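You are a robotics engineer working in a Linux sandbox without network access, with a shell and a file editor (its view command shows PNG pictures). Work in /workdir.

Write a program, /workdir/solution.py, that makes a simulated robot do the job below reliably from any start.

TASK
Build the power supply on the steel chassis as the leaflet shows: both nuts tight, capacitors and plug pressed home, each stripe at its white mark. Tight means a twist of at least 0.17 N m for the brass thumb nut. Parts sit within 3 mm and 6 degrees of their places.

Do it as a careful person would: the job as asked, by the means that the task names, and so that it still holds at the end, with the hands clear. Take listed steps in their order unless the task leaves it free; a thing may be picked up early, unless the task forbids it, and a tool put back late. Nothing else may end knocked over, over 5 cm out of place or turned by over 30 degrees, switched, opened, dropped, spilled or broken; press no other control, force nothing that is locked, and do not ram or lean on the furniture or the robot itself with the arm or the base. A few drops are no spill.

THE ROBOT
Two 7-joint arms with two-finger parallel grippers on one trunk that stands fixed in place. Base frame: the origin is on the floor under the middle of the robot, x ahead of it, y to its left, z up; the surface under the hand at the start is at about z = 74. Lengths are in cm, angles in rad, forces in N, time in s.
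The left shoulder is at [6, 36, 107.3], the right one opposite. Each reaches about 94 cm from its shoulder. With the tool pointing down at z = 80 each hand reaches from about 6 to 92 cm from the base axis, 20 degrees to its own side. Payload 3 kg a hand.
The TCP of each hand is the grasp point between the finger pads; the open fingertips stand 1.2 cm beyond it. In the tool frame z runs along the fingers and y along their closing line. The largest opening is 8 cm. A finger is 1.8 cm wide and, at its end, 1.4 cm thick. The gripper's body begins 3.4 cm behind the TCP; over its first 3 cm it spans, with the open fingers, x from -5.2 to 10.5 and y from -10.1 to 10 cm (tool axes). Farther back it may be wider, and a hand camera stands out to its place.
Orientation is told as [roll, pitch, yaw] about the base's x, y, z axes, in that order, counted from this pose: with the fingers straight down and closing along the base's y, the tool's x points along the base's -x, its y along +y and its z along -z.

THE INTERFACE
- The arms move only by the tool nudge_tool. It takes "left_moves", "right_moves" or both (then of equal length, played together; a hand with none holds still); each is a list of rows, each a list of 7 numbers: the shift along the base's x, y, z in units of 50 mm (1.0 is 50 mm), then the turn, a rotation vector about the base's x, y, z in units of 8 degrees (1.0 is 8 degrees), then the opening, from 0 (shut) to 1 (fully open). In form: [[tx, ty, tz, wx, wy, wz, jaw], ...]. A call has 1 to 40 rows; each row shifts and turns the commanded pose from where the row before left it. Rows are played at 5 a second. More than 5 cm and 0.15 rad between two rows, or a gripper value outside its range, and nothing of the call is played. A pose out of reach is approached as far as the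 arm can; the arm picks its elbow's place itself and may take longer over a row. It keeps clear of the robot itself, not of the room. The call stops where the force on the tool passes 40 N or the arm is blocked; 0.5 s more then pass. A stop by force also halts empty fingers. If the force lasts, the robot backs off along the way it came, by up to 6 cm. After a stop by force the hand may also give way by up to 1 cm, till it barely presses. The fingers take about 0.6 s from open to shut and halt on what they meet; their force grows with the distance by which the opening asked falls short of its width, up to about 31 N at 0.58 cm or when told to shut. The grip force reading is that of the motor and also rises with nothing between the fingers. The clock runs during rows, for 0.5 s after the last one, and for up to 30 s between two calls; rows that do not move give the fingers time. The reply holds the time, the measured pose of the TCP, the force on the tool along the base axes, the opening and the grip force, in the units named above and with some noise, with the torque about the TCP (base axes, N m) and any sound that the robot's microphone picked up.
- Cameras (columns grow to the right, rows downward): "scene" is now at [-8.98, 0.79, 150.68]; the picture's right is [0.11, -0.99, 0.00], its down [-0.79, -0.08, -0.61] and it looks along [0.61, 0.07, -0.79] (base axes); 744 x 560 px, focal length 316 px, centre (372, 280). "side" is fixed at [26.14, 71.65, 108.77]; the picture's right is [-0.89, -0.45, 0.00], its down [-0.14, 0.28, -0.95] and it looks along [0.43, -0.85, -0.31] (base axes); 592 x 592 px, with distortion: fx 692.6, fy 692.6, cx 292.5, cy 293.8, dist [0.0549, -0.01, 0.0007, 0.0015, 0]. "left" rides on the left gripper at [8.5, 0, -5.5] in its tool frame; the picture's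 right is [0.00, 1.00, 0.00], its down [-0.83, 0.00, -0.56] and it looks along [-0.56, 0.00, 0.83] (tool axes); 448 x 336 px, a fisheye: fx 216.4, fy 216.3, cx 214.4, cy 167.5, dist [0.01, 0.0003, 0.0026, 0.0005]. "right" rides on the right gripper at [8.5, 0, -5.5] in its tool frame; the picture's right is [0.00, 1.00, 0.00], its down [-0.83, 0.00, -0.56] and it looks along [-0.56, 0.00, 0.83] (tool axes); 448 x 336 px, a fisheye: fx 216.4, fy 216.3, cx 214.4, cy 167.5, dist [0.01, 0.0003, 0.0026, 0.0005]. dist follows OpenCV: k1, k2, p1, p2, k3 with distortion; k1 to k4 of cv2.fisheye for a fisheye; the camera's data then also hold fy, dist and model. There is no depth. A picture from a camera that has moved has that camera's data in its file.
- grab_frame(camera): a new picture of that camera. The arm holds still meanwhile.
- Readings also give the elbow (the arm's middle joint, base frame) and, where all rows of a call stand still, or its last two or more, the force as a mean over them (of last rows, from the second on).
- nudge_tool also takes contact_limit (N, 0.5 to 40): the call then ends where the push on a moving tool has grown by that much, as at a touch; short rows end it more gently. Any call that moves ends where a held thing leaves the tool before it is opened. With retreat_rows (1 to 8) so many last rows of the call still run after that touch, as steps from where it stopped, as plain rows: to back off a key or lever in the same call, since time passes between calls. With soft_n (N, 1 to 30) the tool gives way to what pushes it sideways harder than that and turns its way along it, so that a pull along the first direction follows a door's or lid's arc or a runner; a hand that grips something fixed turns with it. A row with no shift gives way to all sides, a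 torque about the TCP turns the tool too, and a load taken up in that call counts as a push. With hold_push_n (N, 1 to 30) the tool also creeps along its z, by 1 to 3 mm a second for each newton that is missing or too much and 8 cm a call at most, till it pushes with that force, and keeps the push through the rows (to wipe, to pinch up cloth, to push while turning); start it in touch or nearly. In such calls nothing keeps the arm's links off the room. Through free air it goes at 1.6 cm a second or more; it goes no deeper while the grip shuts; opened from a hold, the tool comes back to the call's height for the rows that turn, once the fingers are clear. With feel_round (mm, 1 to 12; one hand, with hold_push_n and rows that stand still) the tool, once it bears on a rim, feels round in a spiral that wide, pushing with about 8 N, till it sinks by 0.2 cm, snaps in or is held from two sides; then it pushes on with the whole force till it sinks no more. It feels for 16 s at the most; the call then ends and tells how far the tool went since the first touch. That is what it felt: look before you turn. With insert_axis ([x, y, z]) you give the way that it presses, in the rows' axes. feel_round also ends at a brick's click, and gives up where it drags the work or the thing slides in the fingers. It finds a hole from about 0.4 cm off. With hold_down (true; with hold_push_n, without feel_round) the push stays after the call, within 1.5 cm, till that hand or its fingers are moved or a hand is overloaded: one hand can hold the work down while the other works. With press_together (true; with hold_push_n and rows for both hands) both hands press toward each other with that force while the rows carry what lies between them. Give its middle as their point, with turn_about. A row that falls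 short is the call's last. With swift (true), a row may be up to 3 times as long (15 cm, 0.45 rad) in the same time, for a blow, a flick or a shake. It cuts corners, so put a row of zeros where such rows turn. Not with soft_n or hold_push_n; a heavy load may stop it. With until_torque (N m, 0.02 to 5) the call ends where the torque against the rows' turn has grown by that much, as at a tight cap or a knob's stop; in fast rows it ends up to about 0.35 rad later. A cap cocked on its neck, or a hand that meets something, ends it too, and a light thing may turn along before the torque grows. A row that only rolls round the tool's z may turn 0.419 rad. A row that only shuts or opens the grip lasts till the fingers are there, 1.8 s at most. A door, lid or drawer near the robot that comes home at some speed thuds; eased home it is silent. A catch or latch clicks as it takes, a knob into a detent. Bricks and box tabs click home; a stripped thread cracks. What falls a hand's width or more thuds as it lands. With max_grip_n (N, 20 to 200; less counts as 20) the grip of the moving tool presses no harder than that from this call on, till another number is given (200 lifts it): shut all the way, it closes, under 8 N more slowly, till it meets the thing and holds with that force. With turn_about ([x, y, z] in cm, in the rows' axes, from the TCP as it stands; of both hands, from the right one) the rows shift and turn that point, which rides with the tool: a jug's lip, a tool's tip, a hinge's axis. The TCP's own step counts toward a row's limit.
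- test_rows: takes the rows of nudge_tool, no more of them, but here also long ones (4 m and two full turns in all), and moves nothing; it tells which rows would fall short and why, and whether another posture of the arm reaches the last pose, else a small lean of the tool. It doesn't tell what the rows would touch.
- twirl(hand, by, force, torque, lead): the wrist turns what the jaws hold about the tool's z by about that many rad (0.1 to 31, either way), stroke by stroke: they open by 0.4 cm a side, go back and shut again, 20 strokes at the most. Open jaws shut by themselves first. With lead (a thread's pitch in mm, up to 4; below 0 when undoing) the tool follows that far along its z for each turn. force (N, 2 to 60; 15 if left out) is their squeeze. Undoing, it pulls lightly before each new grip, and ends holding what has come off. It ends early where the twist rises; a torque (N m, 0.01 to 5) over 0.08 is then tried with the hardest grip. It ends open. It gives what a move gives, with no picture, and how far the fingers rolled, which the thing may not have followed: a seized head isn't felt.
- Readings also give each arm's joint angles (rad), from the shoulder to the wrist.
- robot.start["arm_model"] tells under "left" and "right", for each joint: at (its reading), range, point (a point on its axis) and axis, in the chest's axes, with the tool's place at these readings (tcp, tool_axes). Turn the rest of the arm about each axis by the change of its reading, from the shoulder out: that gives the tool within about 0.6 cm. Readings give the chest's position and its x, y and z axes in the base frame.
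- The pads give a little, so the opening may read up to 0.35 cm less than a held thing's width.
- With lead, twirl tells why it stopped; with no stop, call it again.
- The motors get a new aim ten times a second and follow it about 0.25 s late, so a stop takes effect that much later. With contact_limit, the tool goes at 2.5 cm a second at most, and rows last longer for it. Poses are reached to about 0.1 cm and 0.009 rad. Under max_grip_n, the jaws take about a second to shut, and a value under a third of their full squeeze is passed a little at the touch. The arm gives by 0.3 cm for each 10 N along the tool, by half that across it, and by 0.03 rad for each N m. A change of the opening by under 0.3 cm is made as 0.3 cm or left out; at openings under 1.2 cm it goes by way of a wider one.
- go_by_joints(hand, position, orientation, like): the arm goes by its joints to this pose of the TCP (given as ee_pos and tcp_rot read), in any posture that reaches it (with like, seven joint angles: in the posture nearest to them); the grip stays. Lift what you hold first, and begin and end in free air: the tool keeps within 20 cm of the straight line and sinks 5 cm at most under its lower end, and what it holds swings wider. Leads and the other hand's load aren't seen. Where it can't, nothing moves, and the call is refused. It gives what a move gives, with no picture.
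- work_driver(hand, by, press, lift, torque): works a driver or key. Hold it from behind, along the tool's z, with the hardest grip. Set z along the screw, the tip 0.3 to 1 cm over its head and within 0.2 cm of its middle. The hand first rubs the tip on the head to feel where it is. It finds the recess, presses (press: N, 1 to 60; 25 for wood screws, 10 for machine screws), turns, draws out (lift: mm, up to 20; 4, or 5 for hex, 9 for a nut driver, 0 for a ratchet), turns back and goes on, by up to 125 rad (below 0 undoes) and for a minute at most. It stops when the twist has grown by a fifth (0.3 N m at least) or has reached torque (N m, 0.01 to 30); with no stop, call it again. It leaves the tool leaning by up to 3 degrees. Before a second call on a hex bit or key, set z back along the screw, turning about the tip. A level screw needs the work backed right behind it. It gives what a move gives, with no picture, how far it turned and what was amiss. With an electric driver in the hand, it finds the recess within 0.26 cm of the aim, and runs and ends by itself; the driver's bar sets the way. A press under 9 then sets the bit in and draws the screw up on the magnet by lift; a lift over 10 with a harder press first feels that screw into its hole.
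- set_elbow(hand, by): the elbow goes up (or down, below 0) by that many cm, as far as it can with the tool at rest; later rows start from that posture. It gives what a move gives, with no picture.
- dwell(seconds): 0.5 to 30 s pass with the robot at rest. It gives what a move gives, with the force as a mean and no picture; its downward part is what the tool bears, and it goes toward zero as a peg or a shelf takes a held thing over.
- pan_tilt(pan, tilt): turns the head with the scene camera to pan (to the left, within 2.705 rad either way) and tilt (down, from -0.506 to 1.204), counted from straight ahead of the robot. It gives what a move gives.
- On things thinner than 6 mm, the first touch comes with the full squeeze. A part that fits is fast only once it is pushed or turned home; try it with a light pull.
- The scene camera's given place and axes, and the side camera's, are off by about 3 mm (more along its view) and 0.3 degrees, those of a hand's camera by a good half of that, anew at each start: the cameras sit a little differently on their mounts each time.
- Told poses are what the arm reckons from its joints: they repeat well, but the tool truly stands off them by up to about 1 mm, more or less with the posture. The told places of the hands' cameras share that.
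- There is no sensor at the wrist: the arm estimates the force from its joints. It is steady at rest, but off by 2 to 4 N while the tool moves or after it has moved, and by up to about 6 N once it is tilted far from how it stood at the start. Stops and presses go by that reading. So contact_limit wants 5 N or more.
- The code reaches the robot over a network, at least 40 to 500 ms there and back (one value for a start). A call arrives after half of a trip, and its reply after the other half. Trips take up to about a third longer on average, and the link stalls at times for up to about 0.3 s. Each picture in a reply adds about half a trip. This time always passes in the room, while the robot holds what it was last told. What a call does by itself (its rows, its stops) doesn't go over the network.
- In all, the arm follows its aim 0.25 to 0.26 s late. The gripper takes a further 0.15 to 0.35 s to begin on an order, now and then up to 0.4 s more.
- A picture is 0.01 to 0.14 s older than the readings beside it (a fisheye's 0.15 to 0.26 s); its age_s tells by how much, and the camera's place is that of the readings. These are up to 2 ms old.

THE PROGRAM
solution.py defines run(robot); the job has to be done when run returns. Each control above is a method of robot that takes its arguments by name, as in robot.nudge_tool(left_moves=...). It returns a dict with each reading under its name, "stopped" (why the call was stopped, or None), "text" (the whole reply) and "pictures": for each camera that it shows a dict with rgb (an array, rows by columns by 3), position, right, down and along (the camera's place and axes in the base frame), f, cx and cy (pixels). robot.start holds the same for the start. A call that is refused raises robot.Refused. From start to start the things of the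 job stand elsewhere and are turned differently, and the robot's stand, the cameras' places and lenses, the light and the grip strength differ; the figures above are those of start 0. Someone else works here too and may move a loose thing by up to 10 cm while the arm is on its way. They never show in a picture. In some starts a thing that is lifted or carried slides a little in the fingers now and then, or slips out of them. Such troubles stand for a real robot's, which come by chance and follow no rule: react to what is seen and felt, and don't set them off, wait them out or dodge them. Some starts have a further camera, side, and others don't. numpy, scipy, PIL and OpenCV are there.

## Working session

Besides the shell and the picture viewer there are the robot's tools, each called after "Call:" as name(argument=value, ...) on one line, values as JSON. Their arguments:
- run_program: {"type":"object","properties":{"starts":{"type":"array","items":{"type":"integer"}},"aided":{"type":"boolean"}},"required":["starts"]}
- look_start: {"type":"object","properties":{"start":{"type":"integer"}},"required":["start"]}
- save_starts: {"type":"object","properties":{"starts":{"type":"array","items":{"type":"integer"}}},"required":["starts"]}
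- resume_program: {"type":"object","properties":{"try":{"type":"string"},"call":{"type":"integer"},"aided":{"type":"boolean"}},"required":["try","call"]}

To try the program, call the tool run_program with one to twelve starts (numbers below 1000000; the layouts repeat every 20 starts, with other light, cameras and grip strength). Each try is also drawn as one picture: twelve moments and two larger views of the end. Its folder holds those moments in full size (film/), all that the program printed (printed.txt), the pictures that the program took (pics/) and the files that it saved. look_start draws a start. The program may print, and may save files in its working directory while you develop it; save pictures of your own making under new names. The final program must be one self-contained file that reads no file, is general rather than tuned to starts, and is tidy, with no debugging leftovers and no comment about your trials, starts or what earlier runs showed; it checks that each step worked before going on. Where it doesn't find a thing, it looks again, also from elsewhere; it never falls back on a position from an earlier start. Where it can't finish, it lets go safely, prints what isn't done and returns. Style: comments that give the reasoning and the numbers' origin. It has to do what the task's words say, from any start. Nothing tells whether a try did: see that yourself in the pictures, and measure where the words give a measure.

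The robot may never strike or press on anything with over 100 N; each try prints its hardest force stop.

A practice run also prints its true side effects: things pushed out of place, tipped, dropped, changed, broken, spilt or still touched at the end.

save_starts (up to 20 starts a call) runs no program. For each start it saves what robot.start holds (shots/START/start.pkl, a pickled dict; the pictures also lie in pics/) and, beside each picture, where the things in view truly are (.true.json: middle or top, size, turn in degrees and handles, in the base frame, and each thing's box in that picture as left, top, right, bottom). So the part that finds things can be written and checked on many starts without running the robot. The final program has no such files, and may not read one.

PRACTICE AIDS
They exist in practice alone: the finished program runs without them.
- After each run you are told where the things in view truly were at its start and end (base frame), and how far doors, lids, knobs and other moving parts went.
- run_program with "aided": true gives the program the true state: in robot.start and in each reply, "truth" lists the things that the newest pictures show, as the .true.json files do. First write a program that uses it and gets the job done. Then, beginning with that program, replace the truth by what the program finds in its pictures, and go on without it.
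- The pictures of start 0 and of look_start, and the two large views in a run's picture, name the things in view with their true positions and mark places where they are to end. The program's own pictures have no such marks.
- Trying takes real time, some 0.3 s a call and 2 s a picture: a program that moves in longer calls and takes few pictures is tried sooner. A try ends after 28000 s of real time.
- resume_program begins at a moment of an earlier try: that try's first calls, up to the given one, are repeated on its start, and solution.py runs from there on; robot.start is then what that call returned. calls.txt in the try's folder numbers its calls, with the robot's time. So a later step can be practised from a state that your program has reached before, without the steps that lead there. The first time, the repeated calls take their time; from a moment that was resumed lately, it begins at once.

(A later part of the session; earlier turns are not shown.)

```bash
cd /workdir && ls . src dev tmp runs | head -120 && cat src/10_geometry.py src/20_shapes.py
```

```text
.:
dev
pics
runs
shots
solution.py
src
start0
tmp

dev:
base.py
e1.py
e2.py
e3.py
e4.py
e5.py
hooks.py
lg.py
mont.py
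ortho.py
pk2png.py
shapes0.py
v1.py
vis0.py
x1.py
x2.py
x3.py
x4.py
xlib.py

runs:
002_start2
003_start2
004_start7
005_start0
005_start12
005_start15
005_start4
005_start6
005_start9
006_start10
007_start12
008_start16
008_start3
008_start5
008_start6
009_start1
009_start16
010_start14
010_start2

src:
10_geometry.py
20_shapes.py
30_vision.py
40_arm.py

tmp:
a0.txt
a1.txt
c1.py
c10.py
c2.py
c3.py
c4.py
c5.py
c6.py
c7.py
c8.py
c9.py
cal0.pk
cal1.pk
j1.py
k1.py
k2.py
m.png
m0.png
m1.png
mount.py
mounts.pk
o1.py
tab.py
from collections import namedtuple
from copy import copy
from functools import lru_cache
from itertools import product

import cv2
import numpy as np
from numpy.linalg import inv, norm
from scipy.spatial.transform import Rotation

# ---------------------------------------------------------------------------- poses
# Lengths are in cm, angles in rad, forces in N. A pose is a 4 x 4 matrix.

DEG = np.pi / 180


def shift(x, y, z):
    pose = np.eye(4)
    pose[:3, 3] = x, y, z
    return pose


def turn(x=0.0, y=0.0, z=0.0):
    """A turn about x, then y, then z."""
    pose = np.eye(4)
    pose[:3, :3] = Rotation.from_euler("xyz", [x, y, z]).as_matrix()
    return pose


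def placed(pose, point):
    """The same attitude at another point."""
    pose = pose.copy()
    pose[:3, 3] = point
    return pose


def apply(pose, points):
    return np.asarray(points) @ pose[:3, :3].T + pose[:3, 3]


def difference(a, b):
    """The shift and the rotation vector that lead from pose b to pose a."""
    return np.r_[a[:3, 3] - b[:3, 3], Rotation.from_matrix(a[:3, :3] @ b[:3, :3].T).as_rotvec()]


def stepped(pose, step):
    """The pose after a step as difference() gives it."""
    pose = shift(*step[:3]) @ pose
    pose[:3, :3] = Rotation.from_rotvec(step[3:]).as_matrix() @ pose[:3, :3]
    return pose


def apart(a, b):
    """The distance of two poses, seen from above."""
    return norm(a[:2, 3] - b[:2, 3])


def heading(pose, axis=0):
    return np.arctan2(pose[1, axis], pose[0, axis])


def wrap(angle, period=2 * np.pi):
    return (angle + period / 2) % period - period / 2


DOWN = turn(y=np.pi)   # the tool with its fingers down and its camera toward the robot
FULL_OPENING = 8.0


# A solid is a box, or the upright cylinder inside it. Faces of one paint are taken to have
# about the same colour; a faceted solid is lit differently on faces that look different ways.
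Solid = namedtuple("Solid", "low high round paint faceted")


def box(paint, x, y, z, faceted=True):
    """x, y and z are ranges; a single number h stands for -h to h."""
    ends = np.array([(-e, e) if np.isscalar(e) else sorted(e) for e in (x, y, z)], np.float32)
    return Solid(ends[:, 0], ends[:, 1], False, paint, faceted)


def around(middle, half):
    return middle - half, middle + half


def rod(paint, radius, z, x=0.0, y=0.0, faceted=True):
    return box(paint, around(x, radius), around(y, radius), z, faceted)._replace(round=True)


def spot(paint, radius, z, x=0.0, y=0.0, layer=1):
    """A round print, or a hole's mouth, on a face at height z; higher layers cover lower."""
    return rod(paint, radius, around(z, 0.002 * layer), x, y, faceted=False)


# ---------------------------------------------------------------------------- shapes
# The kit's sizes, as measured in close pictures. Each part's origin is the middle of its foot.

PLATE_TOP, BOARD_TOP, BLOCK_TOP = 1.6, 2.4, 1.4
LONG_STUD, SHORT_STUD = (-7.4, 0, 6.2), (0.6, 0, 3.4)    # their tips, on the chassis
BOARD = shift(8, 0, BOARD_TOP)
CAPACITOR_SEATS, PLUG_SEAT = (3.5, -0.5), -4.3            # along the board's y
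CAPACITOR_RESTS, PLUG_REST = (0.0, 6.0), -5.8             # along the wooden block's y
PLUG_PINS = -0.762, -0.254, 0.762                         # 5.08 mm pitch; the gap is the key


def board_print():
    """The flat marks on the circuit board, in the board's axes."""
    flat = around(0, 0.002)
    solids = [box("track", around(x, 0.115), (-3.7, 5), flat, False) for x in (-2.5, 2.5)]
    holes = [(x, PLUG_SEAT) for x in PLUG_PINS]
    for y in CAPACITOR_SEATS:
        solids += [spot("ring", 1.565, 0, y=y), spot("inside", 1.505, 0, y=y, layer=2),
                   box("white", 0.62, around(y - 1.85, 0.215), flat, False)]
        holes += [(0, y - 0.5), (0, y + 0.5)]
    for x, y in holes:
        solids += [spot("pad", 0.223, 0, x, y, layer=3), spot("hole", 0.143, 0, x, y, layer=4)]
    return solids


def chassis_solids():
    """The plate's edges are bevelled; this is the sharp box that looks most like it."""
    return [box("steel", 11.41, 5.92, (0.4, 1.57)), box("green", (4.89, 11.1), 5.6, (1.57, BOARD_TOP)),
            *(rod(f"stud {x}", 0.24, (1.57, z), x, faceted=False)
              for x, _, z in (LONG_STUD, SHORT_STUD))]


def block_solids():
    return [box("wood", 2.8, 8.5, (0, BLOCK_TOP)),
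            *(spot(f"rest {y}", 0.735, BLOCK_TOP, y=y) for y in CAPACITOR_RESTS),
            *(spot("holes", 0.205, BLOCK_TOP, x, PLUG_REST) for x in PLUG_PINS)]


def disc_solids(radius):
    return [rod("disc", radius, (0, 0.29)), spot("hole", 0.29, 0.29)]


def transformer_solids():
    """The winding's rounded edge is drawn in steps."""
    edge, height = 0.68, 3.0
    steps = [(2.21 + edge * np.cos(angle), edge * (1 - np.sin(angle)))
             for angle in np.radians([10, 30, 45, 60, 75, 90])]
    return [*(rod("copper", radius, (z, height - z), faceted=False) for radius, z in steps),
            rod("tape", 2.91, (1.05, 2.02), faceted=False), spot("core", 1.34, height),
            spot("eye", 0.47, height, layer=2), spot("hole", 0.23, height, layer=3)]


def sink_solids():
    return [box("base", 2.84, 2.195, (0, 0.21)), spot("hole", 0.35, 0.21),
            *(box("fin", around(side * x, 0.07), 2.2, (0, 2.06))
              for side in (-1, 1) for x in (1.68, 2.22, 2.78))]


def rectifier_solids():
    top, tabs = 0.865, (0.865, 1.87)
    solids = [box("case", 1.42, 1.42, (0, top)), box("core", 0.945, 0.945, around(top, 0.002), False),
              spot("eye", 0.41, top, layer=2), spot("hole", 0.33, top, layer=3)]
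    for side in (-1, 1):
        solids += [box("tab", (side * 0.6, side * 1.24), around(side, 0.04), tabs),
                   box("tab", around(-side, 0.04), (side * 0.6, side * 1.24), tabs)]
    return solids


def nut_solids():
    return [rod("head", 1.266, (1.48, 2.4)), rod("shank", 0.51, (0, 1.48)), spot("hole", 0.257, 2.4)]


def capacitor_solids():
    """The stripe faces -y, as the white marks lie; it is drawn as a thinner rod that peeps out."""
    return [rod("sleeve", 1.49, (0.08, 4.12)), rod("sleeve", 1.41, (0, 4.2)), spot("lid", 1.17, 4.2),
            rod("stripe", 1.35, (0.19, 4.01), y=-0.17, faceted=False),
            box("tab", 0.465, (-0.79, -1.49), around(4.2, 0.02), False),
            *(rod("pin", 0.07, (-0.6, 0), y=y, faceted=False) for y in (-0.5, 0.5))]


def plug_solids():
    """The wire entries face -y, off the board's edge."""
    solids = [box("body", 1.183, 0.671, (0, 1.79))]
    for x in PLUG_PINS:
        solids += [rod("pin", 0.07, (-0.69, 0), x, faceted=False), spot("screw", 0.165, 1.79, x),
                   box("entry", around(x, 0.177), around(-0.671, 0.002), (0.535, 1.025), False)]
    return solids


def gripper_solids(opening):
    """Palm and fingers in the tool's axes."""
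    solids = [box("palm", 2.3, 10.2, (-3.3, -12))]
    for side in (-1, 1):
        face = side * opening / 2
        solids += [box("pad", 0.95, (face - side * 0.05, face + side * 1.5), (-0.8, 1.22)),
                   box("neck", 1.05, (face + side * 0.2, face + side * 2.2), (-0.6, -1.8)),
                   box("root", 1.1, (face + side * 0.2, face + side * 2.8), (-1.5, -3.4))]
    return solids
```

```bash
cd /workdir && cat src/30_vision.py src/40_arm.py
```

```text
# ---------------------------------------------------------------------------- pictures

def cast(solids, pose, camera, rays):
    """Which face each ray (3 x n, camera axes) meets, 0 for none, and at what distance."""
    seen_from = (inv(pose) @ camera).astype(np.float32)
    eye, rays = seen_from[:3, 3], seen_from[:3, :3] @ rays
    rays[rays == 0] = 1e-9
    face = np.zeros(rays.shape[1], np.uint8)
    depth = np.full(rays.shape[1], 1e4, np.float32)
    paints = list(dict.fromkeys(solid.paint for solid in solids))
    for solid in solids:
        middle, half = (solid.low + solid.high) / 2 - eye, (solid.high - solid.low) / 2
        tangent = middle @ middle - half @ half     # only rays through its bounding ball count
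        some = np.flatnonzero(middle @ rays > (np.sqrt(tangent) if tangent > 0 else -1e4))
        way = rays[:, some]
        centre, reach = middle[:, None] / way, np.abs(half[:, None] / way)
        enter, leave = centre - reach, centre + reach
        if solid.round:
            flat = way[0] ** 2 + way[1] ** 2
            nearest = (middle[0] * way[0] + middle[1] * way[1]) / flat
            chord = half[0] ** 2 * flat - (middle[0] * way[1] - middle[1] * way[0]) ** 2
            chord = np.sign(chord) * np.sqrt(np.abs(chord)) / flat
            enter[:2], leave[:2] = nearest - chord, nearest + chord
        first = enter.max(0)
        hit = (first > 0) & (first < leave.min(0)) & (first < depth[some])
        side = enter[:, hit].argmax(0) if solid.faceted else 0
        face[some[hit]] = 1 + 3 * paints.index(solid.paint) + side
        depth[some[hit]] = first[hit]
    return face, depth


class Lens(namedtuple("Lens", "fx fy cx cy dist width height")):
    """A hand camera's fisheye, after OpenCV's model."""

    def stretch(self, angle):
        return 1 + sum(k * angle ** (2 * i + 2) for i, k in enumerate(self.dist))

    def rays(self, u, v):
        x, y = (np.ravel(u) - self.cx) / self.fx, (np.ravel(v) - self.cy) / self.fy
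        angle = radius = np.hypot(x, y) + 1e-9
        for _ in range(3):
            angle = radius / self.stretch(angle)
        side = np.sin(angle) / radius
        return np.array([x * side, y * side, np.cos(angle)], np.float32)

    def pixels(self, points):
        x, y, z = np.moveaxis(points, -1, 0)
        radius = np.hypot(x, y) + 1e-9
        angle = np.arctan2(radius, z)
        scale = angle * self.stretch(angle) / radius
        return np.stack([self.cx + self.fx * scale * x, self.cy + self.fy * scale * y], -1)

    @lru_cache(maxsize=4)
    def all_rays(self):
        return self.rays(*np.meshgrid(np.arange(self.width), np.arange(self.height)))


def told_camera(picture):
    pose = shift(*picture["position"])
    axes = np.array([picture["right"], picture["down"], picture["along"]]).T
    pose[:3, :3] = Rotation.from_matrix(axes).as_matrix()
    return pose


def grown(mask, pixels):
    return cv2.dilate(mask.astype(np.uint8), np.ones((2 * pixels + 1,) * 2, np.uint8)) > 0


class View:
    """A hand camera's picture, its pose, and which pixels show the bench unhindered."""

    def __init__(self, picture, tool, mount, opening):
        self.rgb = picture["rgb"].astype(np.float32)
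        height, width = self.rgb.shape[:2]
        self.lens = Lens(picture["f"], picture["fy"], picture["cx"], picture["cy"],
                         tuple(picture["dist"]), width, height)
        self.tool, self.camera = tool, tool @ mount
        # The lens's circle ends about 60 degrees off its axis.
        self.clear = self.lens.all_rays()[2].reshape(height, width) > np.cos(57 * DEG)
        self.hide(gripper_solids(opening), tool)

    def outline(self, solids, pose):
        face = cast(solids, pose, self.camera, self.lens.all_rays())[0]
        return face.reshape(self.clear.shape) > 0

    def hide(self, solids, pose):
        self.clear &= ~grown(self.outline(solids, pose), 2)

    def within(self, solids, pose):
        """A copy of this view that shows nothing but the solids."""
        part = copy(self)
        part.clear = self.clear & self.outline(solids, pose)
        return part

    def pixels(self, points):
        return self.lens.pixels(apply(inv(self.camera), points))

    def on_level(self, u, v, z):
        """Where the rays of these pixels cross the height z."""
        rays = (self.camera[:3, :3] @ self.lens.rays(u, v)).T
        reach = (z - self.camera[2, 3]) / np.minimum(rays[:, 2], -1e-3)
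        return self.camera[:3, 3] + reach[:, None] * rays


def blurred(image, sigma):
    return cv2.GaussianBlur(image, (0, 0), sigma)


def slopes(image):
    return [cv2.Sobel(image, cv2.CV_32F, dx, 1 - dx, ksize=1, scale=0.5) for dx in (1, 0)]


def dot(a, b):
    return np.einsum("...c,...c->...", a, b)


def bounds(solids):
    return np.min([s.low for s in solids], 0), np.max([s.high for s in solids], 0)


class Patch:
    """The part of a view around one thing, shrunk by a whole factor, to compare drawings with."""

    # Four rays a pixel, each in a row and a column of its own: edges move in quarter pixels.
    SAMPLES = np.array([[-1, -3], [3, -1], [1, 3], [-3, 1]]) / 8

    def __init__(self, view, solids, pose, shrink):
        self.view, self.shrink = view, shrink
        frame = list(product(*np.linspace(*bounds(solids), 4).T))
        frame = view.pixels(apply(pose, frame))
        size = view.lens.width, view.lens.height
        left, top = np.clip(frame.min(0) - 9 * shrink, 0, size).astype(int)
        right, bottom = np.clip(frame.max(0) + 9 * shrink, 0, size).astype(int)
        self.size = rows, columns = (bottom - top) // shrink, (right - left) // shrink
        self.usable = min(self.size) > 12
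        if not self.usable:
            return
        cut = np.s_[top:top + rows * shrink, left:left + columns * shrink]
        rgb, clear = (cv2.resize(image[cut].astype(np.float32), (columns, rows),
                                 interpolation=cv2.INTER_AREA) for image in (view.rgb, view.clear))
        self.rgb = blurred(rgb, 0.7)
        self.clear = (blurred(clear, 0.7) > 0.95).astype(np.float32)
        self.blur = np.hypot(0.7, 0.7 / shrink)     # ours, and about the lens's own
        u, v = np.meshgrid(left + (np.arange(columns) + 0.5) * shrink - 0.5,
                           top + (np.arange(rows) + 0.5) * shrink - 0.5)
        self.rays = np.hstack([view.lens.rays(u + du * shrink, v + dv * shrink)
                               for du, dv in self.SAMPLES])

    def shares(self, solids, pose):
        """How much of each pixel each face takes, and the distance of the nearest surface."""
        face, depth = cast(solids, pose, self.view.camera, self.rays)
        face = face.reshape(4, *self.size)
        shares = {k: blurred((face == k).sum(0, dtype=np.uint8) * np.float32(0.25), self.blur)
                  for k in np.flatnonzero(np.bincount(face.ravel()))}
        depth = depth.reshape(4, *self.size).min(0)
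        return shares, np.where(depth < 1e3, depth, cv2.erode(depth, np.ones((7, 7), np.uint8)))

    def colours(self, shares):
        """Each face's colour as this picture has it: one by least squares, then its shading."""
        table = np.array([share.ravel() for share in shares.values()])
        seen = table * self.clear.ravel()
        rgb = self.rgb.reshape(-1, 3)
        mean = rgb.mean(0)
        steady = 0.2 * np.eye(len(table), dtype=np.float32)
        plain = mean + np.linalg.solve(seen @ table.T + steady, seen @ (rgb - mean))
        rest = (rgb - table.T @ plain).reshape(self.rgb.shape)
        colours = {}
        for (k, share), colour in zip(shares.items(), plain):
            pure = np.square(np.square(share)) * self.clear
            if pure.sum() > 12:
                weight = cv2.blur(pure, (11, 11))[..., None] + 0.02
                colour = colour + cv2.blur(rest * pure[..., None], (11, 11)) / weight
            colours[k] = colour
        return colours

    def drawing(self, solids, pose):
        shares, depth = self.shares(solids, pose)
        colours = self.colours(shares)
        return sum(share[..., None] * colours[k] for k, share in shares.items()), depth, shares

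    def equations(self, solids, pose, pivot):
        """Normal equations for the shift, and the turn about pivot, that fit the drawing better."""
        drawing, depth, shares = self.drawing(solids, pose)
        across, down = slopes(drawing)
        miss = self.rgb - drawing
        edge = dot(across, across) + dot(down, down)
        # Faint and strong edges count alike, down to the grain of about 3 grey levels a pixel;
        # an edge that misses by over half a pixel counts less. The factor 4 makes ten pixels
        # of outline one reading that is good to 0.3 pixels.
        weight = self.clear / 4 / (blurred(edge, 1.5) + 9 + 4 * blurred(dot(miss, miss), 1.5))
        use = (depth < 1e3) & (edge > 2) & (weight > 0)
        rays = self.rays.reshape(3, 4, *self.size)[:, 0, use].T
        points = rays * depth[use][:, None].astype(float)
        lens, axes = self.view.lens, self.view.camera[:3, :3]
        here = lens.pixels(points)
        flow = np.stack([lens.pixels(points + 0.01 * axis) - here for axis in axes], -1)
        flow /= 0.01 * self.shrink
        lever = apply(self.view.camera, points) - pivot
        flow = np.concatenate([flow, np.cross(lever[:, None], flow)], -1)
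        change = -(across[use][..., None] * flow[:, :1] + down[use][..., None] * flow[:, 1:])
        # What another colour of a face would explain as well says nothing about the pose.
        table = np.array([share[use] for share in shares.values()])
        normal = (table * weight[use]) @ table.T
        normal += np.diag([(share * share * weight)[~use].sum() + 1e-4 for share in shares.values()])
        taken = np.linalg.solve(normal, (table * weight[use]) @ change.reshape(-1, 18))
        weighted = (change - (table.T @ taken).reshape(-1, 3, 6)) * weight[use][:, None, None]
        weighted = weighted.reshape(-1, 6)
        return weighted.T @ change.reshape(-1, 6), weighted.T @ miss[use].ravel()

    def agreement(self, solids, pose):
        """How many edge pixels the drawing explains, and how many there are on and by the thing."""
        drawing, depth, _ = self.drawing(solids, pose)
        real = slopes(self.rgb)
        edge = sum(dot(s, s) for s in real)
        miss = sum(dot(a - b, a - b) for a, b in zip(real, slopes(drawing)))
        weight = self.clear * (depth < 1e3) / (blurred(np.maximum(edge, miss), 1.5) + 40)
        return np.array([((edge - miss) * weight).sum(), (edge * weight).sum()]) * self.shrink


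Fit = namedtuple("Fit", "pose gain share information")


def fit(solids, guess, views, spread, frame=None, shrinks=(2, 1), rounds=6):
    """Move a drawing of the solids from the guess until it lies on the pictures.

    spread says how far the guess may be off along and about the axes of frame (by default the
    base's axes at the thing's origin). Gives the pose, how many of the edges it explains, their
    share of all, and the inverse covariance of the six steps.
    """
    frame = shift(*guess[:3, 3]) if frame is None else frame
    prior = np.diag(1 / np.maximum(spread, 1e-5) ** 2)
    steps, pose, information, patches = np.zeros(6), guess, np.zeros((6, 6)), []
    for shrink in shrinks:
        patches = [p for p in (Patch(view, solids, pose, shrink) for view in views) if p.usable]
        for _ in range(rounds if patches else 0):
            axes = np.zeros((6, 6))
            axes[:3, :3] = frame[:3, :3]
            axes[3:, 3:] = frame[:3, :3] @ np.c_[turn(0, *steps[4:])[:3, :2], [0, 0, 1]]
            parts = [p.equations(solids, pose, apply(frame, steps[:3])) for p in patches]
            information = axes.T @ sum(part[0] for part in parts) @ axes
            pull = axes.T @ sum(part[1] for part in parts) - prior @ steps
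            # The fitted shading takes up part of a miss, so the plain step falls short.
            step = 1.2 * np.linalg.solve(information + prior, pull)
            steps += step
            pose = frame @ shift(*steps[:3]) @ turn(*steps[3:]) @ inv(frame) @ guess
            if step @ information @ step < 0.1:
                break
    gain, edges = sum((p.agreement(solids, pose) for p in patches), np.array([0.0, 10.0]))
    return Fit(pose, gain, gain / edges, information)


# ---------------------------------------------------------------------------- the arms

def attitude(yaw, lean=0.0, roll=0.0):
    """The tool turned about the vertical and leaning about its closing line."""
    return turn(z=yaw) @ turn(x=roll) @ turn(y=lean) @ DOWN


class Chain:
    """An arm's joints, to foresee how it will stand at a pose."""

    def __init__(self, start, side):
        model = start["arm_model"][side]
        chest = shift(*start["chest position"])
        chest[:3, :3] = np.transpose(start["chest axes"])
        self.rest, self.limits = np.array(model["at"]), np.array(model["range"])
        self.points = apply(chest, model["point"])
        self.axes = model["axis"] @ chest[:3, :3].T
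        tool = shift(*model["tcp"])
        tool[:3, :3] = Rotation.from_matrix(np.transpose(model["tool_axes"])).as_matrix()
        self.tool = chest @ tool

    def forward(self, joints):
        """The tool's pose, and a point on each joint with its axis."""
        turns = Rotation.from_rotvec(self.axes * (joints - self.rest)[:, None]).as_matrix()
        moved, points, axes = np.eye(4), [], []
        for point, axis, rotation in zip(self.points, self.axes, turns):
            points.append(apply(moved, point))
            axes.append(moved[:3, :3] @ axis)
            moved[:3, :3] = moved[:3, :3] @ rotation
            moved[:3, 3] = points[-1] - moved[:3, :3] @ point
        return moved @ self.tool, np.array(points), np.array(axes)

    def follow(self, joints, poses):
        """The joints after passing through the poses with the least motion, or None."""
        scale = np.array([0.03] * 3 + [1] * 3)      # a radian counts as much as a link's length
        for pose in [*poses, *poses[-1:] * 4]:
            tool, points, axes = self.forward(joints)
            miss = scale * difference(pose, tool)
            effect = scale * np.hstack([np.cross(axes, tool[:3, 3] - points), axes])
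            joints = joints + effect @ np.linalg.solve(effect.T @ effect + 1e-3 * np.eye(6), miss)
        return joints if norm(miss) < 0.01 else None

    def middle_yaw(self, pose):
        """The tool's yaw at this place that has the last joint in the middle of its range."""
        def bearing(tool):
            x, y, _ = tool[:3, 3] - self.points[0]
            return np.arctan2(y, x)
        slack = (self.limits[6].mean() - self.rest[6]) * np.sign(self.axes[6, 2])
        return wrap(heading(self.tool, 1) - np.pi / 2) + bearing(pose) - bearing(self.tool) + slack

    def coordinates(self, pose):
        """Place, yaw, lean and roll; the yaw is counted so that it never passes the wrist's stop."""
        yaw, roll, lean = Rotation.from_matrix((pose @ DOWN)[:3, :3]).as_euler("ZXY")
        middle = self.middle_yaw(pose)
        return np.r_[pose[:3, 3], middle + wrap(yaw - middle), lean, roll]

    def line(self, start, end, stride, swing=0.13):
        """Poses from start to end, at most stride cm and swing rad apart."""
        start, end = self.coordinates(start), self.coordinates(end)
        count = max(norm((end - start)[:3]) / stride, norm((end - start)[3:]) / swing, 1)
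        return [placed(attitude(*step[3:]), step[:3])
                for step in np.linspace(start, end, int(np.ceil(count)) + 1)[1:]]


class Hand:
    """One arm with its gripper and camera."""

    def __init__(self, robot, side):
        self.robot, self.side = robot, side
        self.chain = Chain(robot.start, side)
        self.read(robot.start)
        self.aim, self.jaw = self.pose, FULL_OPENING
        self.mount = inv(self.pose) @ told_camera(robot.start["pictures"][side])

    def read(self, reply):
        position, angles, self.opening, self.force, self.joints = (
            np.array(reply[f"{self.side}_{name}"])
            for name in ("ee_pos", "tcp_rot", "width", "wrist_force", "joint angles"))
        self.pose = shift(*position) @ turn(*angles) @ DOWN
        self.reply = reply
        return reply

    def play(self, poses, **options):
        """Lead the aim through the poses, a row for each. Gives why it stopped early, or None."""
        unit = np.array([5] * 3 + [8 * DEG] * 3)
        for first in range(0, len(poses), 40):
            rows = []
            for pose in poses[first:first + 40]:
                rows.append([*(difference(pose, self.aim) / unit).tolist(), self.jaw / FULL_OPENING])
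                self.aim = pose
            reply = self.read(self.robot.nudge_tool(**{f"{self.side}_moves": rows}, **options))
            if reply["stopped"]:
                self.aim = self.pose
                return reply["stopped"]
        return None

    def move(self, *targets, stride=4.0, rest=0, **options):
        poses = [self.aim]
        for target in targets:
            poses += self.chain.line(poses[-1], target, stride)
        return self.play(poses[1:] + poses[-1:] * rest, **options)

    def settle(self, target, within=0.02):
        """The arm stops up to 1 mm short of its aim: aim past the target by what is missing."""
        for _ in range(4):
            miss = difference(target, self.pose)
            if norm(miss[:3]) < within and norm(miss[3:]) < 0.006:
                break
            self.play([stepped(self.aim, miss)])

    def set_jaws(self, opening, **options):
        self.jaw = float(np.clip(opening, 0, FULL_OPENING))
        self.play([self.aim] * 2, **options)

    def look(self):
        picture = self.robot.grab_frame(camera=self.side)["pictures"][self.side]
        return View(picture, self.pose, self.mount, self.opening)
```

```bash
cd /workdir && cat dev/hooks.py dev/xlib.py dev/v1.py dev/lg.py dev/mont.py dev/pk2png.py; cat dev/x4.py
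```

```text
# ---- dev hooks
import pickle, time, builtins
_out = None
def print(*a):
    global _out
    _out = _out or open('out.txt', 'w')
    builtins.print(*a, file=_out, flush=True)
np.set_printoptions(precision=3, suppress=True, linewidth=220)
PLAIN = ('stops so far', 'stopped', 'time', 'left_', 'right_', 'chest', 'head pan', 'left joints allow', 'right joints allow')
class Spy:
    def __init__(s, robot):
        s._r = robot; s.start = robot.start; s.Refused = robot.Refused; s.n = 0; s.truth = {}; s.log = []; s.last = robot.start; s.pics = 0
        s.note(robot.start); s.log.append(('start', {}, robot.start))
    def note(s, r):
        for t in r.get('truth', []) or []:
            s.truth.setdefault(t['name'], [])
            s.truth[t['name']] = [u for u in s.truth[t['name']] if norm(np.subtract(u['centre'], t['centre'])) > 1] + [t]
        if 'truth' in r: s.fresh = r['truth']
    def __getattr__(s, name):
        f = getattr(s._r, name)
        def call(**k):
            r = f(**k); s.n += 1; s.note(r); s.log.append((name, k, r))
            if 'left_ee_pos' in r: s.last = r
            if name == 'grab_frame': s.pics += 1
            extra = [l for l in r['text'].split('\n') if l.strip() and not l.startswith(PLAIN)]
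            if (extra or r['stopped']) and name not in ('grab_frame',): print(f'   [{s.n} {name} t={r.get("time")}]', (r['stopped'] or '')[:100], '|', ' / '.join(extra)[:420])
            return r
        return call
    def save(s): pickle.dump(s.log, open('log.pk', 'wb'))
def show(h, tag=''):
    print(f'{tag:14s} #{h.robot.n} t={h.reply["time"]} {h.side[0]} p', h.pose[:3, 3].round(2), 'lag', difference(h.pose, h.aim).round(3), 'F', h.force, 'M', h.reply[h.side + '_moment'], 'w', h.opening, 'g', h.reply[h.side + '_grasp_force'])
from scipy.optimize import least_squares
def tpose(t, z=None):
    return shift(*t['centre'][:2], t['foot_top_z'][0] if z is None else z) @ turn(z=t['yaw'] * DEG)
BOARD_FACE = [box('face', 2.95, (-5.4, 5.45), 0.01)]
def calibrate(h, C):
    B = C @ BOARD; obs = []
    mid = h.chain.middle_yaw(B); sg = 1 if h.side == 'left' else -1
    for yaw, lean in [(120, 0), (45, 15), (45, -30), (0, 0), (-100, 0)]:
        T = placed(attitude(mid + sg * yaw * DEG, lean * DEG), B[:3, 3] + [0, 0, 7.5])
        h.move(T, rest=1); v = h.look()
        x = fit(chassis_solids(), C, [v], [.5, .5, .5, .005, .005, .02], shrinks=(4, 2), rounds=4)
        y = fit(board_print(), x.pose @ BOARD, [v.within(BOARD_FACE, x.pose @ BOARD)], [1, 1, 1, .02, .02, .05], rounds=10)
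        obs.append((v, y))
    def res(x, raw=False):
        M = stepped(h.mount, x[:6]); Bn = stepped(B, x[6:]); R = []
        for v, y in obs:
            e = difference(v.tool @ M @ inv(v.camera) @ y.pose, Bn)
            cov = inv(y.information + 1e-3 * np.eye(6)) + np.diag([.02] * 3 + [.001] * 3) ** 2
            R.append(e if raw else np.linalg.cholesky(inv(cov)).T @ e)
        return np.array(R) if raw else np.r_[np.ravel(R), x[:6] / ([.3] * 3 + [.003] * 3), x[9:11] / .001]
    s = least_squares(res, np.zeros(12)); print('cal', h.side, s.x, 'rms', res(s.x, True).std(0), [round(y.share, 2) for v, y in obs])
    h.mount = stepped(h.mount, s.x[:6]); s.x[9:11] = 0
    return stepped(B, s.x[6:]) @ inv(BOARD)
def up(T, d): return shift(0, 0, d) @ T
def at(T, z): return placed(T, [T[0, 3], T[1, 3], z])
def best_yaw(h, P, yaws):
    m = h.chain.middle_yaw(P); return min(yaws, key=lambda y: abs(wrap(y - m)))
def pick(h, S, P, gz, width, rel=None, force=200):
    yaw = best_yaw(h, P, [heading(P) + rel + k * np.pi for k in (0, 1)]) if rel is not None else 0
    G = placed(attitude(yaw), P[:3, 3] + [0, 0, gz]); h.jaw = min(8, width + 2.4)
    h.move(at(h.aim, 88), at(G, 88), up(G, 4), rest=1)
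    x = fit(S, P, [h.look()], [.5, .5, .02, 0, 0, .1 if rel is not None else 0]); print('  fit', difference(x.pose, P), round(x.share, 2))
    G = x.pose @ inv(P) @ G; P = x.pose
    h.move(G, stride=.5, contact_limit=8); h.settle(G); show(h, 'at grasp')
    h.set_jaws(0, max_grip_n=force); h.play([h.aim] * 2); show(h, 'shut')
    H = inv(h.pose) @ P
    x = fit(S, P, [h.look()], [.3, .3, .02, 0, 0, .1 if rel is not None else 0]); print('  in hand', difference(inv(h.pose) @ x.pose, H), round(x.share, 2)); H = inv(h.pose) @ x.pose
    h.move(up(h.aim, 1.5), stride=.5); h.move(at(h.aim, 88), rest=1); show(h, 'lifted')
    return H
def inhand(h, S, H, v):
    x = fit(S, h.pose @ H, [v], [.2, .03, .05, .01, .05, .02], frame=h.pose); H2 = inv(h.pose) @ x.pose
    print('  in hand now', difference(H2, H), H2[:3, 3], round(x.share, 2)); return H2
def over(h, S, H, C, seat, yaws, lift):
    Ts = [C @ seat @ turn(z=y) @ inv(H) for y in yaws]
    T = min(Ts, key=lambda T: abs(h.chain.coordinates(T)[3] - h.chain.middle_yaw(T))); goal = T @ H
    h.move(at(T, 88), up(T, lift + 1.5), rest=1, stride=3); v = h.look(); H = inhand(h, S, H, v)
    T = goal @ inv(H); h.move(up(T, lift + .3), stride=.5); h.settle(up(T, lift + .3)); h.look()
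    return T
def run(robot):
    robot = Spy(robot)
    try: main(robot)
    finally: robot.save()

def settle(h, target, within=0.025):
    tr = []
    for _ in range(8):
        miss = difference(target, h.pose); tr.append(round(float(norm(miss[:2])), 3))
        if norm(miss[:2]) < within and abs(miss[2]) < .08: break
        miss[3:] = 0
        if abs(miss[2]) < .08: miss[2] = 0
        h.play([stepped(h.aim, .8 * miss)])
    print('  settle', tr, difference(target, h.pose))
Hand.settle = settle
def tidy(h):
    q = h.joints.copy(); 
    for i in range(12):
        q[2] *= .6; q = h.chain.follow(q, [h.pose])
    T = h.aim
    h.read(h.robot.go_by_joints(hand=h.side, position=T[:3, 3].tolist(), orientation=Rotation.from_matrix((T @ DOWN)[:3, :3]).as_euler('xyz').tolist(), like=q.tolist())); print('tidy', q, h.joints, difference(h.pose, T), h.reply['time'])
def near(robot, T): print('  ', [(u['name'], u['centre'], u['yaw'], u['tilt']) for u in robot.fresh if 'yaw' in u and (apart(tpose(u), T) < 3 or 'chassis' in u['name'])])
import sys,glob,time,pickle,os,json
os.environ['OMP_NUM_THREADS']='1'; os.environ['OPENBLAS_NUM_THREADS']='1'
sys.path.insert(0,'/workdir/dev')
from ortho import load,truth,tile
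for f in sorted(glob.glob('/workdir/src/*.py')): exec(compile(open(f).read(),f,'exec'))
np.set_printoptions(precision=3,suppress=True,linewidth=200)
s=open('/workdir/dev/vis0.py').read(); exec(s[s.index('a=np.arctan2'):])
def tpose(t):
    n=t['name']; c=np.array(t['centre']); y=t['yaw']*DEG
    if n=='blue capacitor': return shift(*c)@(turn(z=y+np.pi/2)@turn(x=-np.pi/2)@turn(z=np.pi/2) if t['tilt']>45 else turn(z=y+np.pi))@shift(0,0,-1.8)
    if n=='orange terminal plug': return shift(*c)@turn(z=y)@turn(x=t['tilt']*DEG)@turn(z=np.pi)@shift(0,0,-.55)
    return shift(*c[:2],t['foot_top_z'][0])@turn(z=y)
SOL={'steel chassis':chassis_solids(),'rubber disc':disc_solids(2.6),'steel disc':disc_solids(2.4),'ring transformer':transformer_solids(),'finned heat sink':sink_solids(),'square rectifier':rectifier_solids(),'brass thumb nut':nut_solids(),'blue capacitor':capacitor_solids(),'orange terminal plug':plug_solids(),'capacitor block':block_solids()}
import sys,pickle,numpy as np
np.set_printoptions(precision=3,suppress=True,linewidth=220)
L=pickle.load(open(sys.argv[1]+'/log.pk','rb')); a,b=map(int,sys.argv[2:4])
prev=L[0][2]
for i,(n,k,r) in enumerate(L):
    if 'left_ee_pos' not in r: 
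        if a<=i<=b: print(i,n)
        continue
    if a<=i<=b and i:
        s=k.get('hand') or ('left' if 'left_moves' in k else 'right'); rows=np.array(k.get(s+'_moves',[[0]*7]))
        d=np.subtract(r[s+'_ee_pos'],prev[s+'_ee_pos'])
        print(i,n[:5],s[0],len(rows),'t',r['time'],'cmd',(rows[:,:3].sum(0)*5).round(2),(rows[:,3:6].sum(0)*.1396).round(3),'got',d.round(2),np.subtract(r[s+'_tcp_rot'],prev[s+'_tcp_rot']),*(('q',np.round(r[s+'_joint angles'],2)) if 'q' in sys.argv else ('p',r[s+'_ee_pos'],'F',r[s+'_wrist_force'],'w',r[s+'_width'])),'STOP' if r['stopped'] else '',{x:y for x,y in k.items() if 'moves' not in x} or '')
    prev=r
import sys,cv2,numpy as np,glob,argparse,os
a=argparse.ArgumentParser(); a.add_argument('f',nargs='+'); a.add_argument('-c',type=int,default=3); a.add_argument('-s',type=float,default=1); a.add_argument('-r',action='store_true'); a.add_argument('-o',default='/workdir/tmp/m.png'); a.add_argument('-b',default='')
a=a.parse_args()
ims=[]
for f in a.f:
    im=cv2.imread(f)
    if a.b:
        x0,y0,x1,y1=map(int,a.b.split(',')); im=im[y0:y1,x0:x1]
    if a.r: im=im[::-1,::-1]
    im=cv2.resize(im,None,fx=a.s,fy=a.s,interpolation=cv2.INTER_CUBIC if a.s>=1 else cv2.INTER_AREA)
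    cv2.putText(im,os.path.basename(f)[:-4],(3,14),0,0.45,(0,255,255),1)
    ims.append(im)
h=max(i.shape[0] for i in ims); w=max(i.shape[1] for i in ims)
n=-(-len(ims)//a.c)
M=np.zeros((n*h,a.c*w,3),np.uint8)
for k,i in enumerate(ims): M[k//a.c*h:k//a.c*h+i.shape[0],k%a.c*w:k%a.c*w+i.shape[1]]=i
cv2.imwrite(a.o,M)
import sys,pickle,glob,cv2,os
d=sys.argv[1]; os.makedirs(d+'/v',exist_ok=True)
for f in glob.glob(d+'/*.pkl'):
    r=pickle.load(open(f,'rb'))
    if not isinstance(r,dict) or 'pictures' not in r: continue
    for p in r['pictures'].values(): cv2.imwrite(d+'/v/'+os.path.basename(f)[:-4]+'.png',p['rgb'][...,::-1])
def main(robot):
    L, R = Hand(robot, 'left'), Hand(robot, 'right'); T0 = {k: list(v) for k, v in robot.truth.items()}
    C = tpose(T0['steel chassis'][0]); h = R
    L.move(placed(DOWN, [35, 48, 98])); print(L.joints)
    if C[0, 3] > 58:   # touch test on free mat
        for lean, roll in [(0, 0), (20, 0), (35, 0), (45, 0), (52, 0), (58, 0), (65, 0), (-25, 0), (-32, 0), (-38, 0), (-45, 0), (-52, 0), (0, 30), (0, -30)]:
            T = placed(attitude(np.pi / 2 if not roll else 0, lean * DEG, roll * DEG), [42, 20, 82]); h.aim = h.pose; h.jaw = 2.4
            if lean == roll == 0: h.move(at(T, 90))
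            h.move(T, stride=2); q = h.joints; p = h.pose; t = h.reply['time']
            h.read(robot.set_elbow(hand=h.side, by=30)); print('elbow', q, h.joints, difference(h.pose, p), h.reply['time'] - t); h.aim = h.pose
            h.move(at(T, 79.5), stride=.5); h.move(at(T, 74.8), stride=.12, contact_limit=6); print('TOUCH', lean, roll, h.pose[2, 3] - 74, h.chain.coordinates(h.pose)[3:] / DEG, h.force, h.reply['right_moment'])
            h.move(T)
        return
    R.move(at(placed(DOWN, C[:3, 3]), 92)); C = calibrate(R, C); R.move(at(R.aim, 90), placed(DOWN, [50, -15, 92])); dz = C[2, 3] - 74
    for name, S, gz, w, rel, z, yaws in [('finned heat sink', sink_solids(), 1.5, 5.7, np.pi / 2, 1.6, [0, np.pi]), ('square rectifier', rectifier_solids(), 1.35, 2.85, 0, 1.81, [0, np.pi]), ('brass thumb nut', nut_solids(), 2.55, 2.5, None, 3.15, np.arange(4) * np.pi / 2)]:
        t = T0[name][0]; print('==', name); P = up(tpose(t), dz); stud = SHORT_STUD
        h.read(robot.set_elbow(hand=h.side, by=30)); h.aim = h.pose
        H = pick(h, S, P, gz, w, rel)
        T = over(h, S, H, C, shift(stud[0], 0, z), yaws, stud[2] - z); show(h, 'over')
        h.move(up(h.aim, -(stud[2] - z + .6)), stride=.15, contact_limit=6); show(h, 'down'); print('  short by', (h.pose[2, 3] - T[2, 3]).round(2))
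        if h.pose[2, 3] - T[2, 3] > stud[2] - z - .3:
            h.play([h.aim] * 5, hold_push_n=8, feel_round=2 if 'nut' in name else 4); h.aim = h.pose; show(h, 'felt'); print('  short by', (h.pose[:3, 3] - T[:3, 3]).round(2))
        h.look(); near(robot, T)
        if 'nut' in name: break
        h.set_jaws(w + 1.); h.move(up(h.aim, 7), stride=1, rest=1); v = h.look(); near(robot, T); v.hide(sink_solids(), C @ shift(.6, 0, 1.6))
        x = fit(chassis_solids(), C, [v], [.5, .5, 0, 0, 0, .05], shrinks=(3, 2)); print('chassis', difference(x.pose, C), x.share); C = x.pose
    for i in range(4):
        r = h.read(robot.twirl(hand=h.side, by=31, torque=.24, lead=.8)); h.aim = h.pose; h.jaw = float(h.opening); show(h, 'twirl'); print(h.joints); h.look(); near(robot, T)
        if r['stopped']: break
    h.move(placed(T, h.pose[:3, 3]), rest=1); h.set_jaws(0); h.play([h.aim] * 2); show(h, 'grip')
    for i in range(8):
        h.play([h.aim @ turn(z=.01)] * 2); print('    ', h.reply['right_tcp_rot'], h.reply['right_moment'])
        if abs(h.reply['right_moment'][2]) > .45: break
    h.look(); near(robot, T)
    h.set_jaws(4); h.move(up(h.aim, 6), rest=1); h.look(); near(robot, T)
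```

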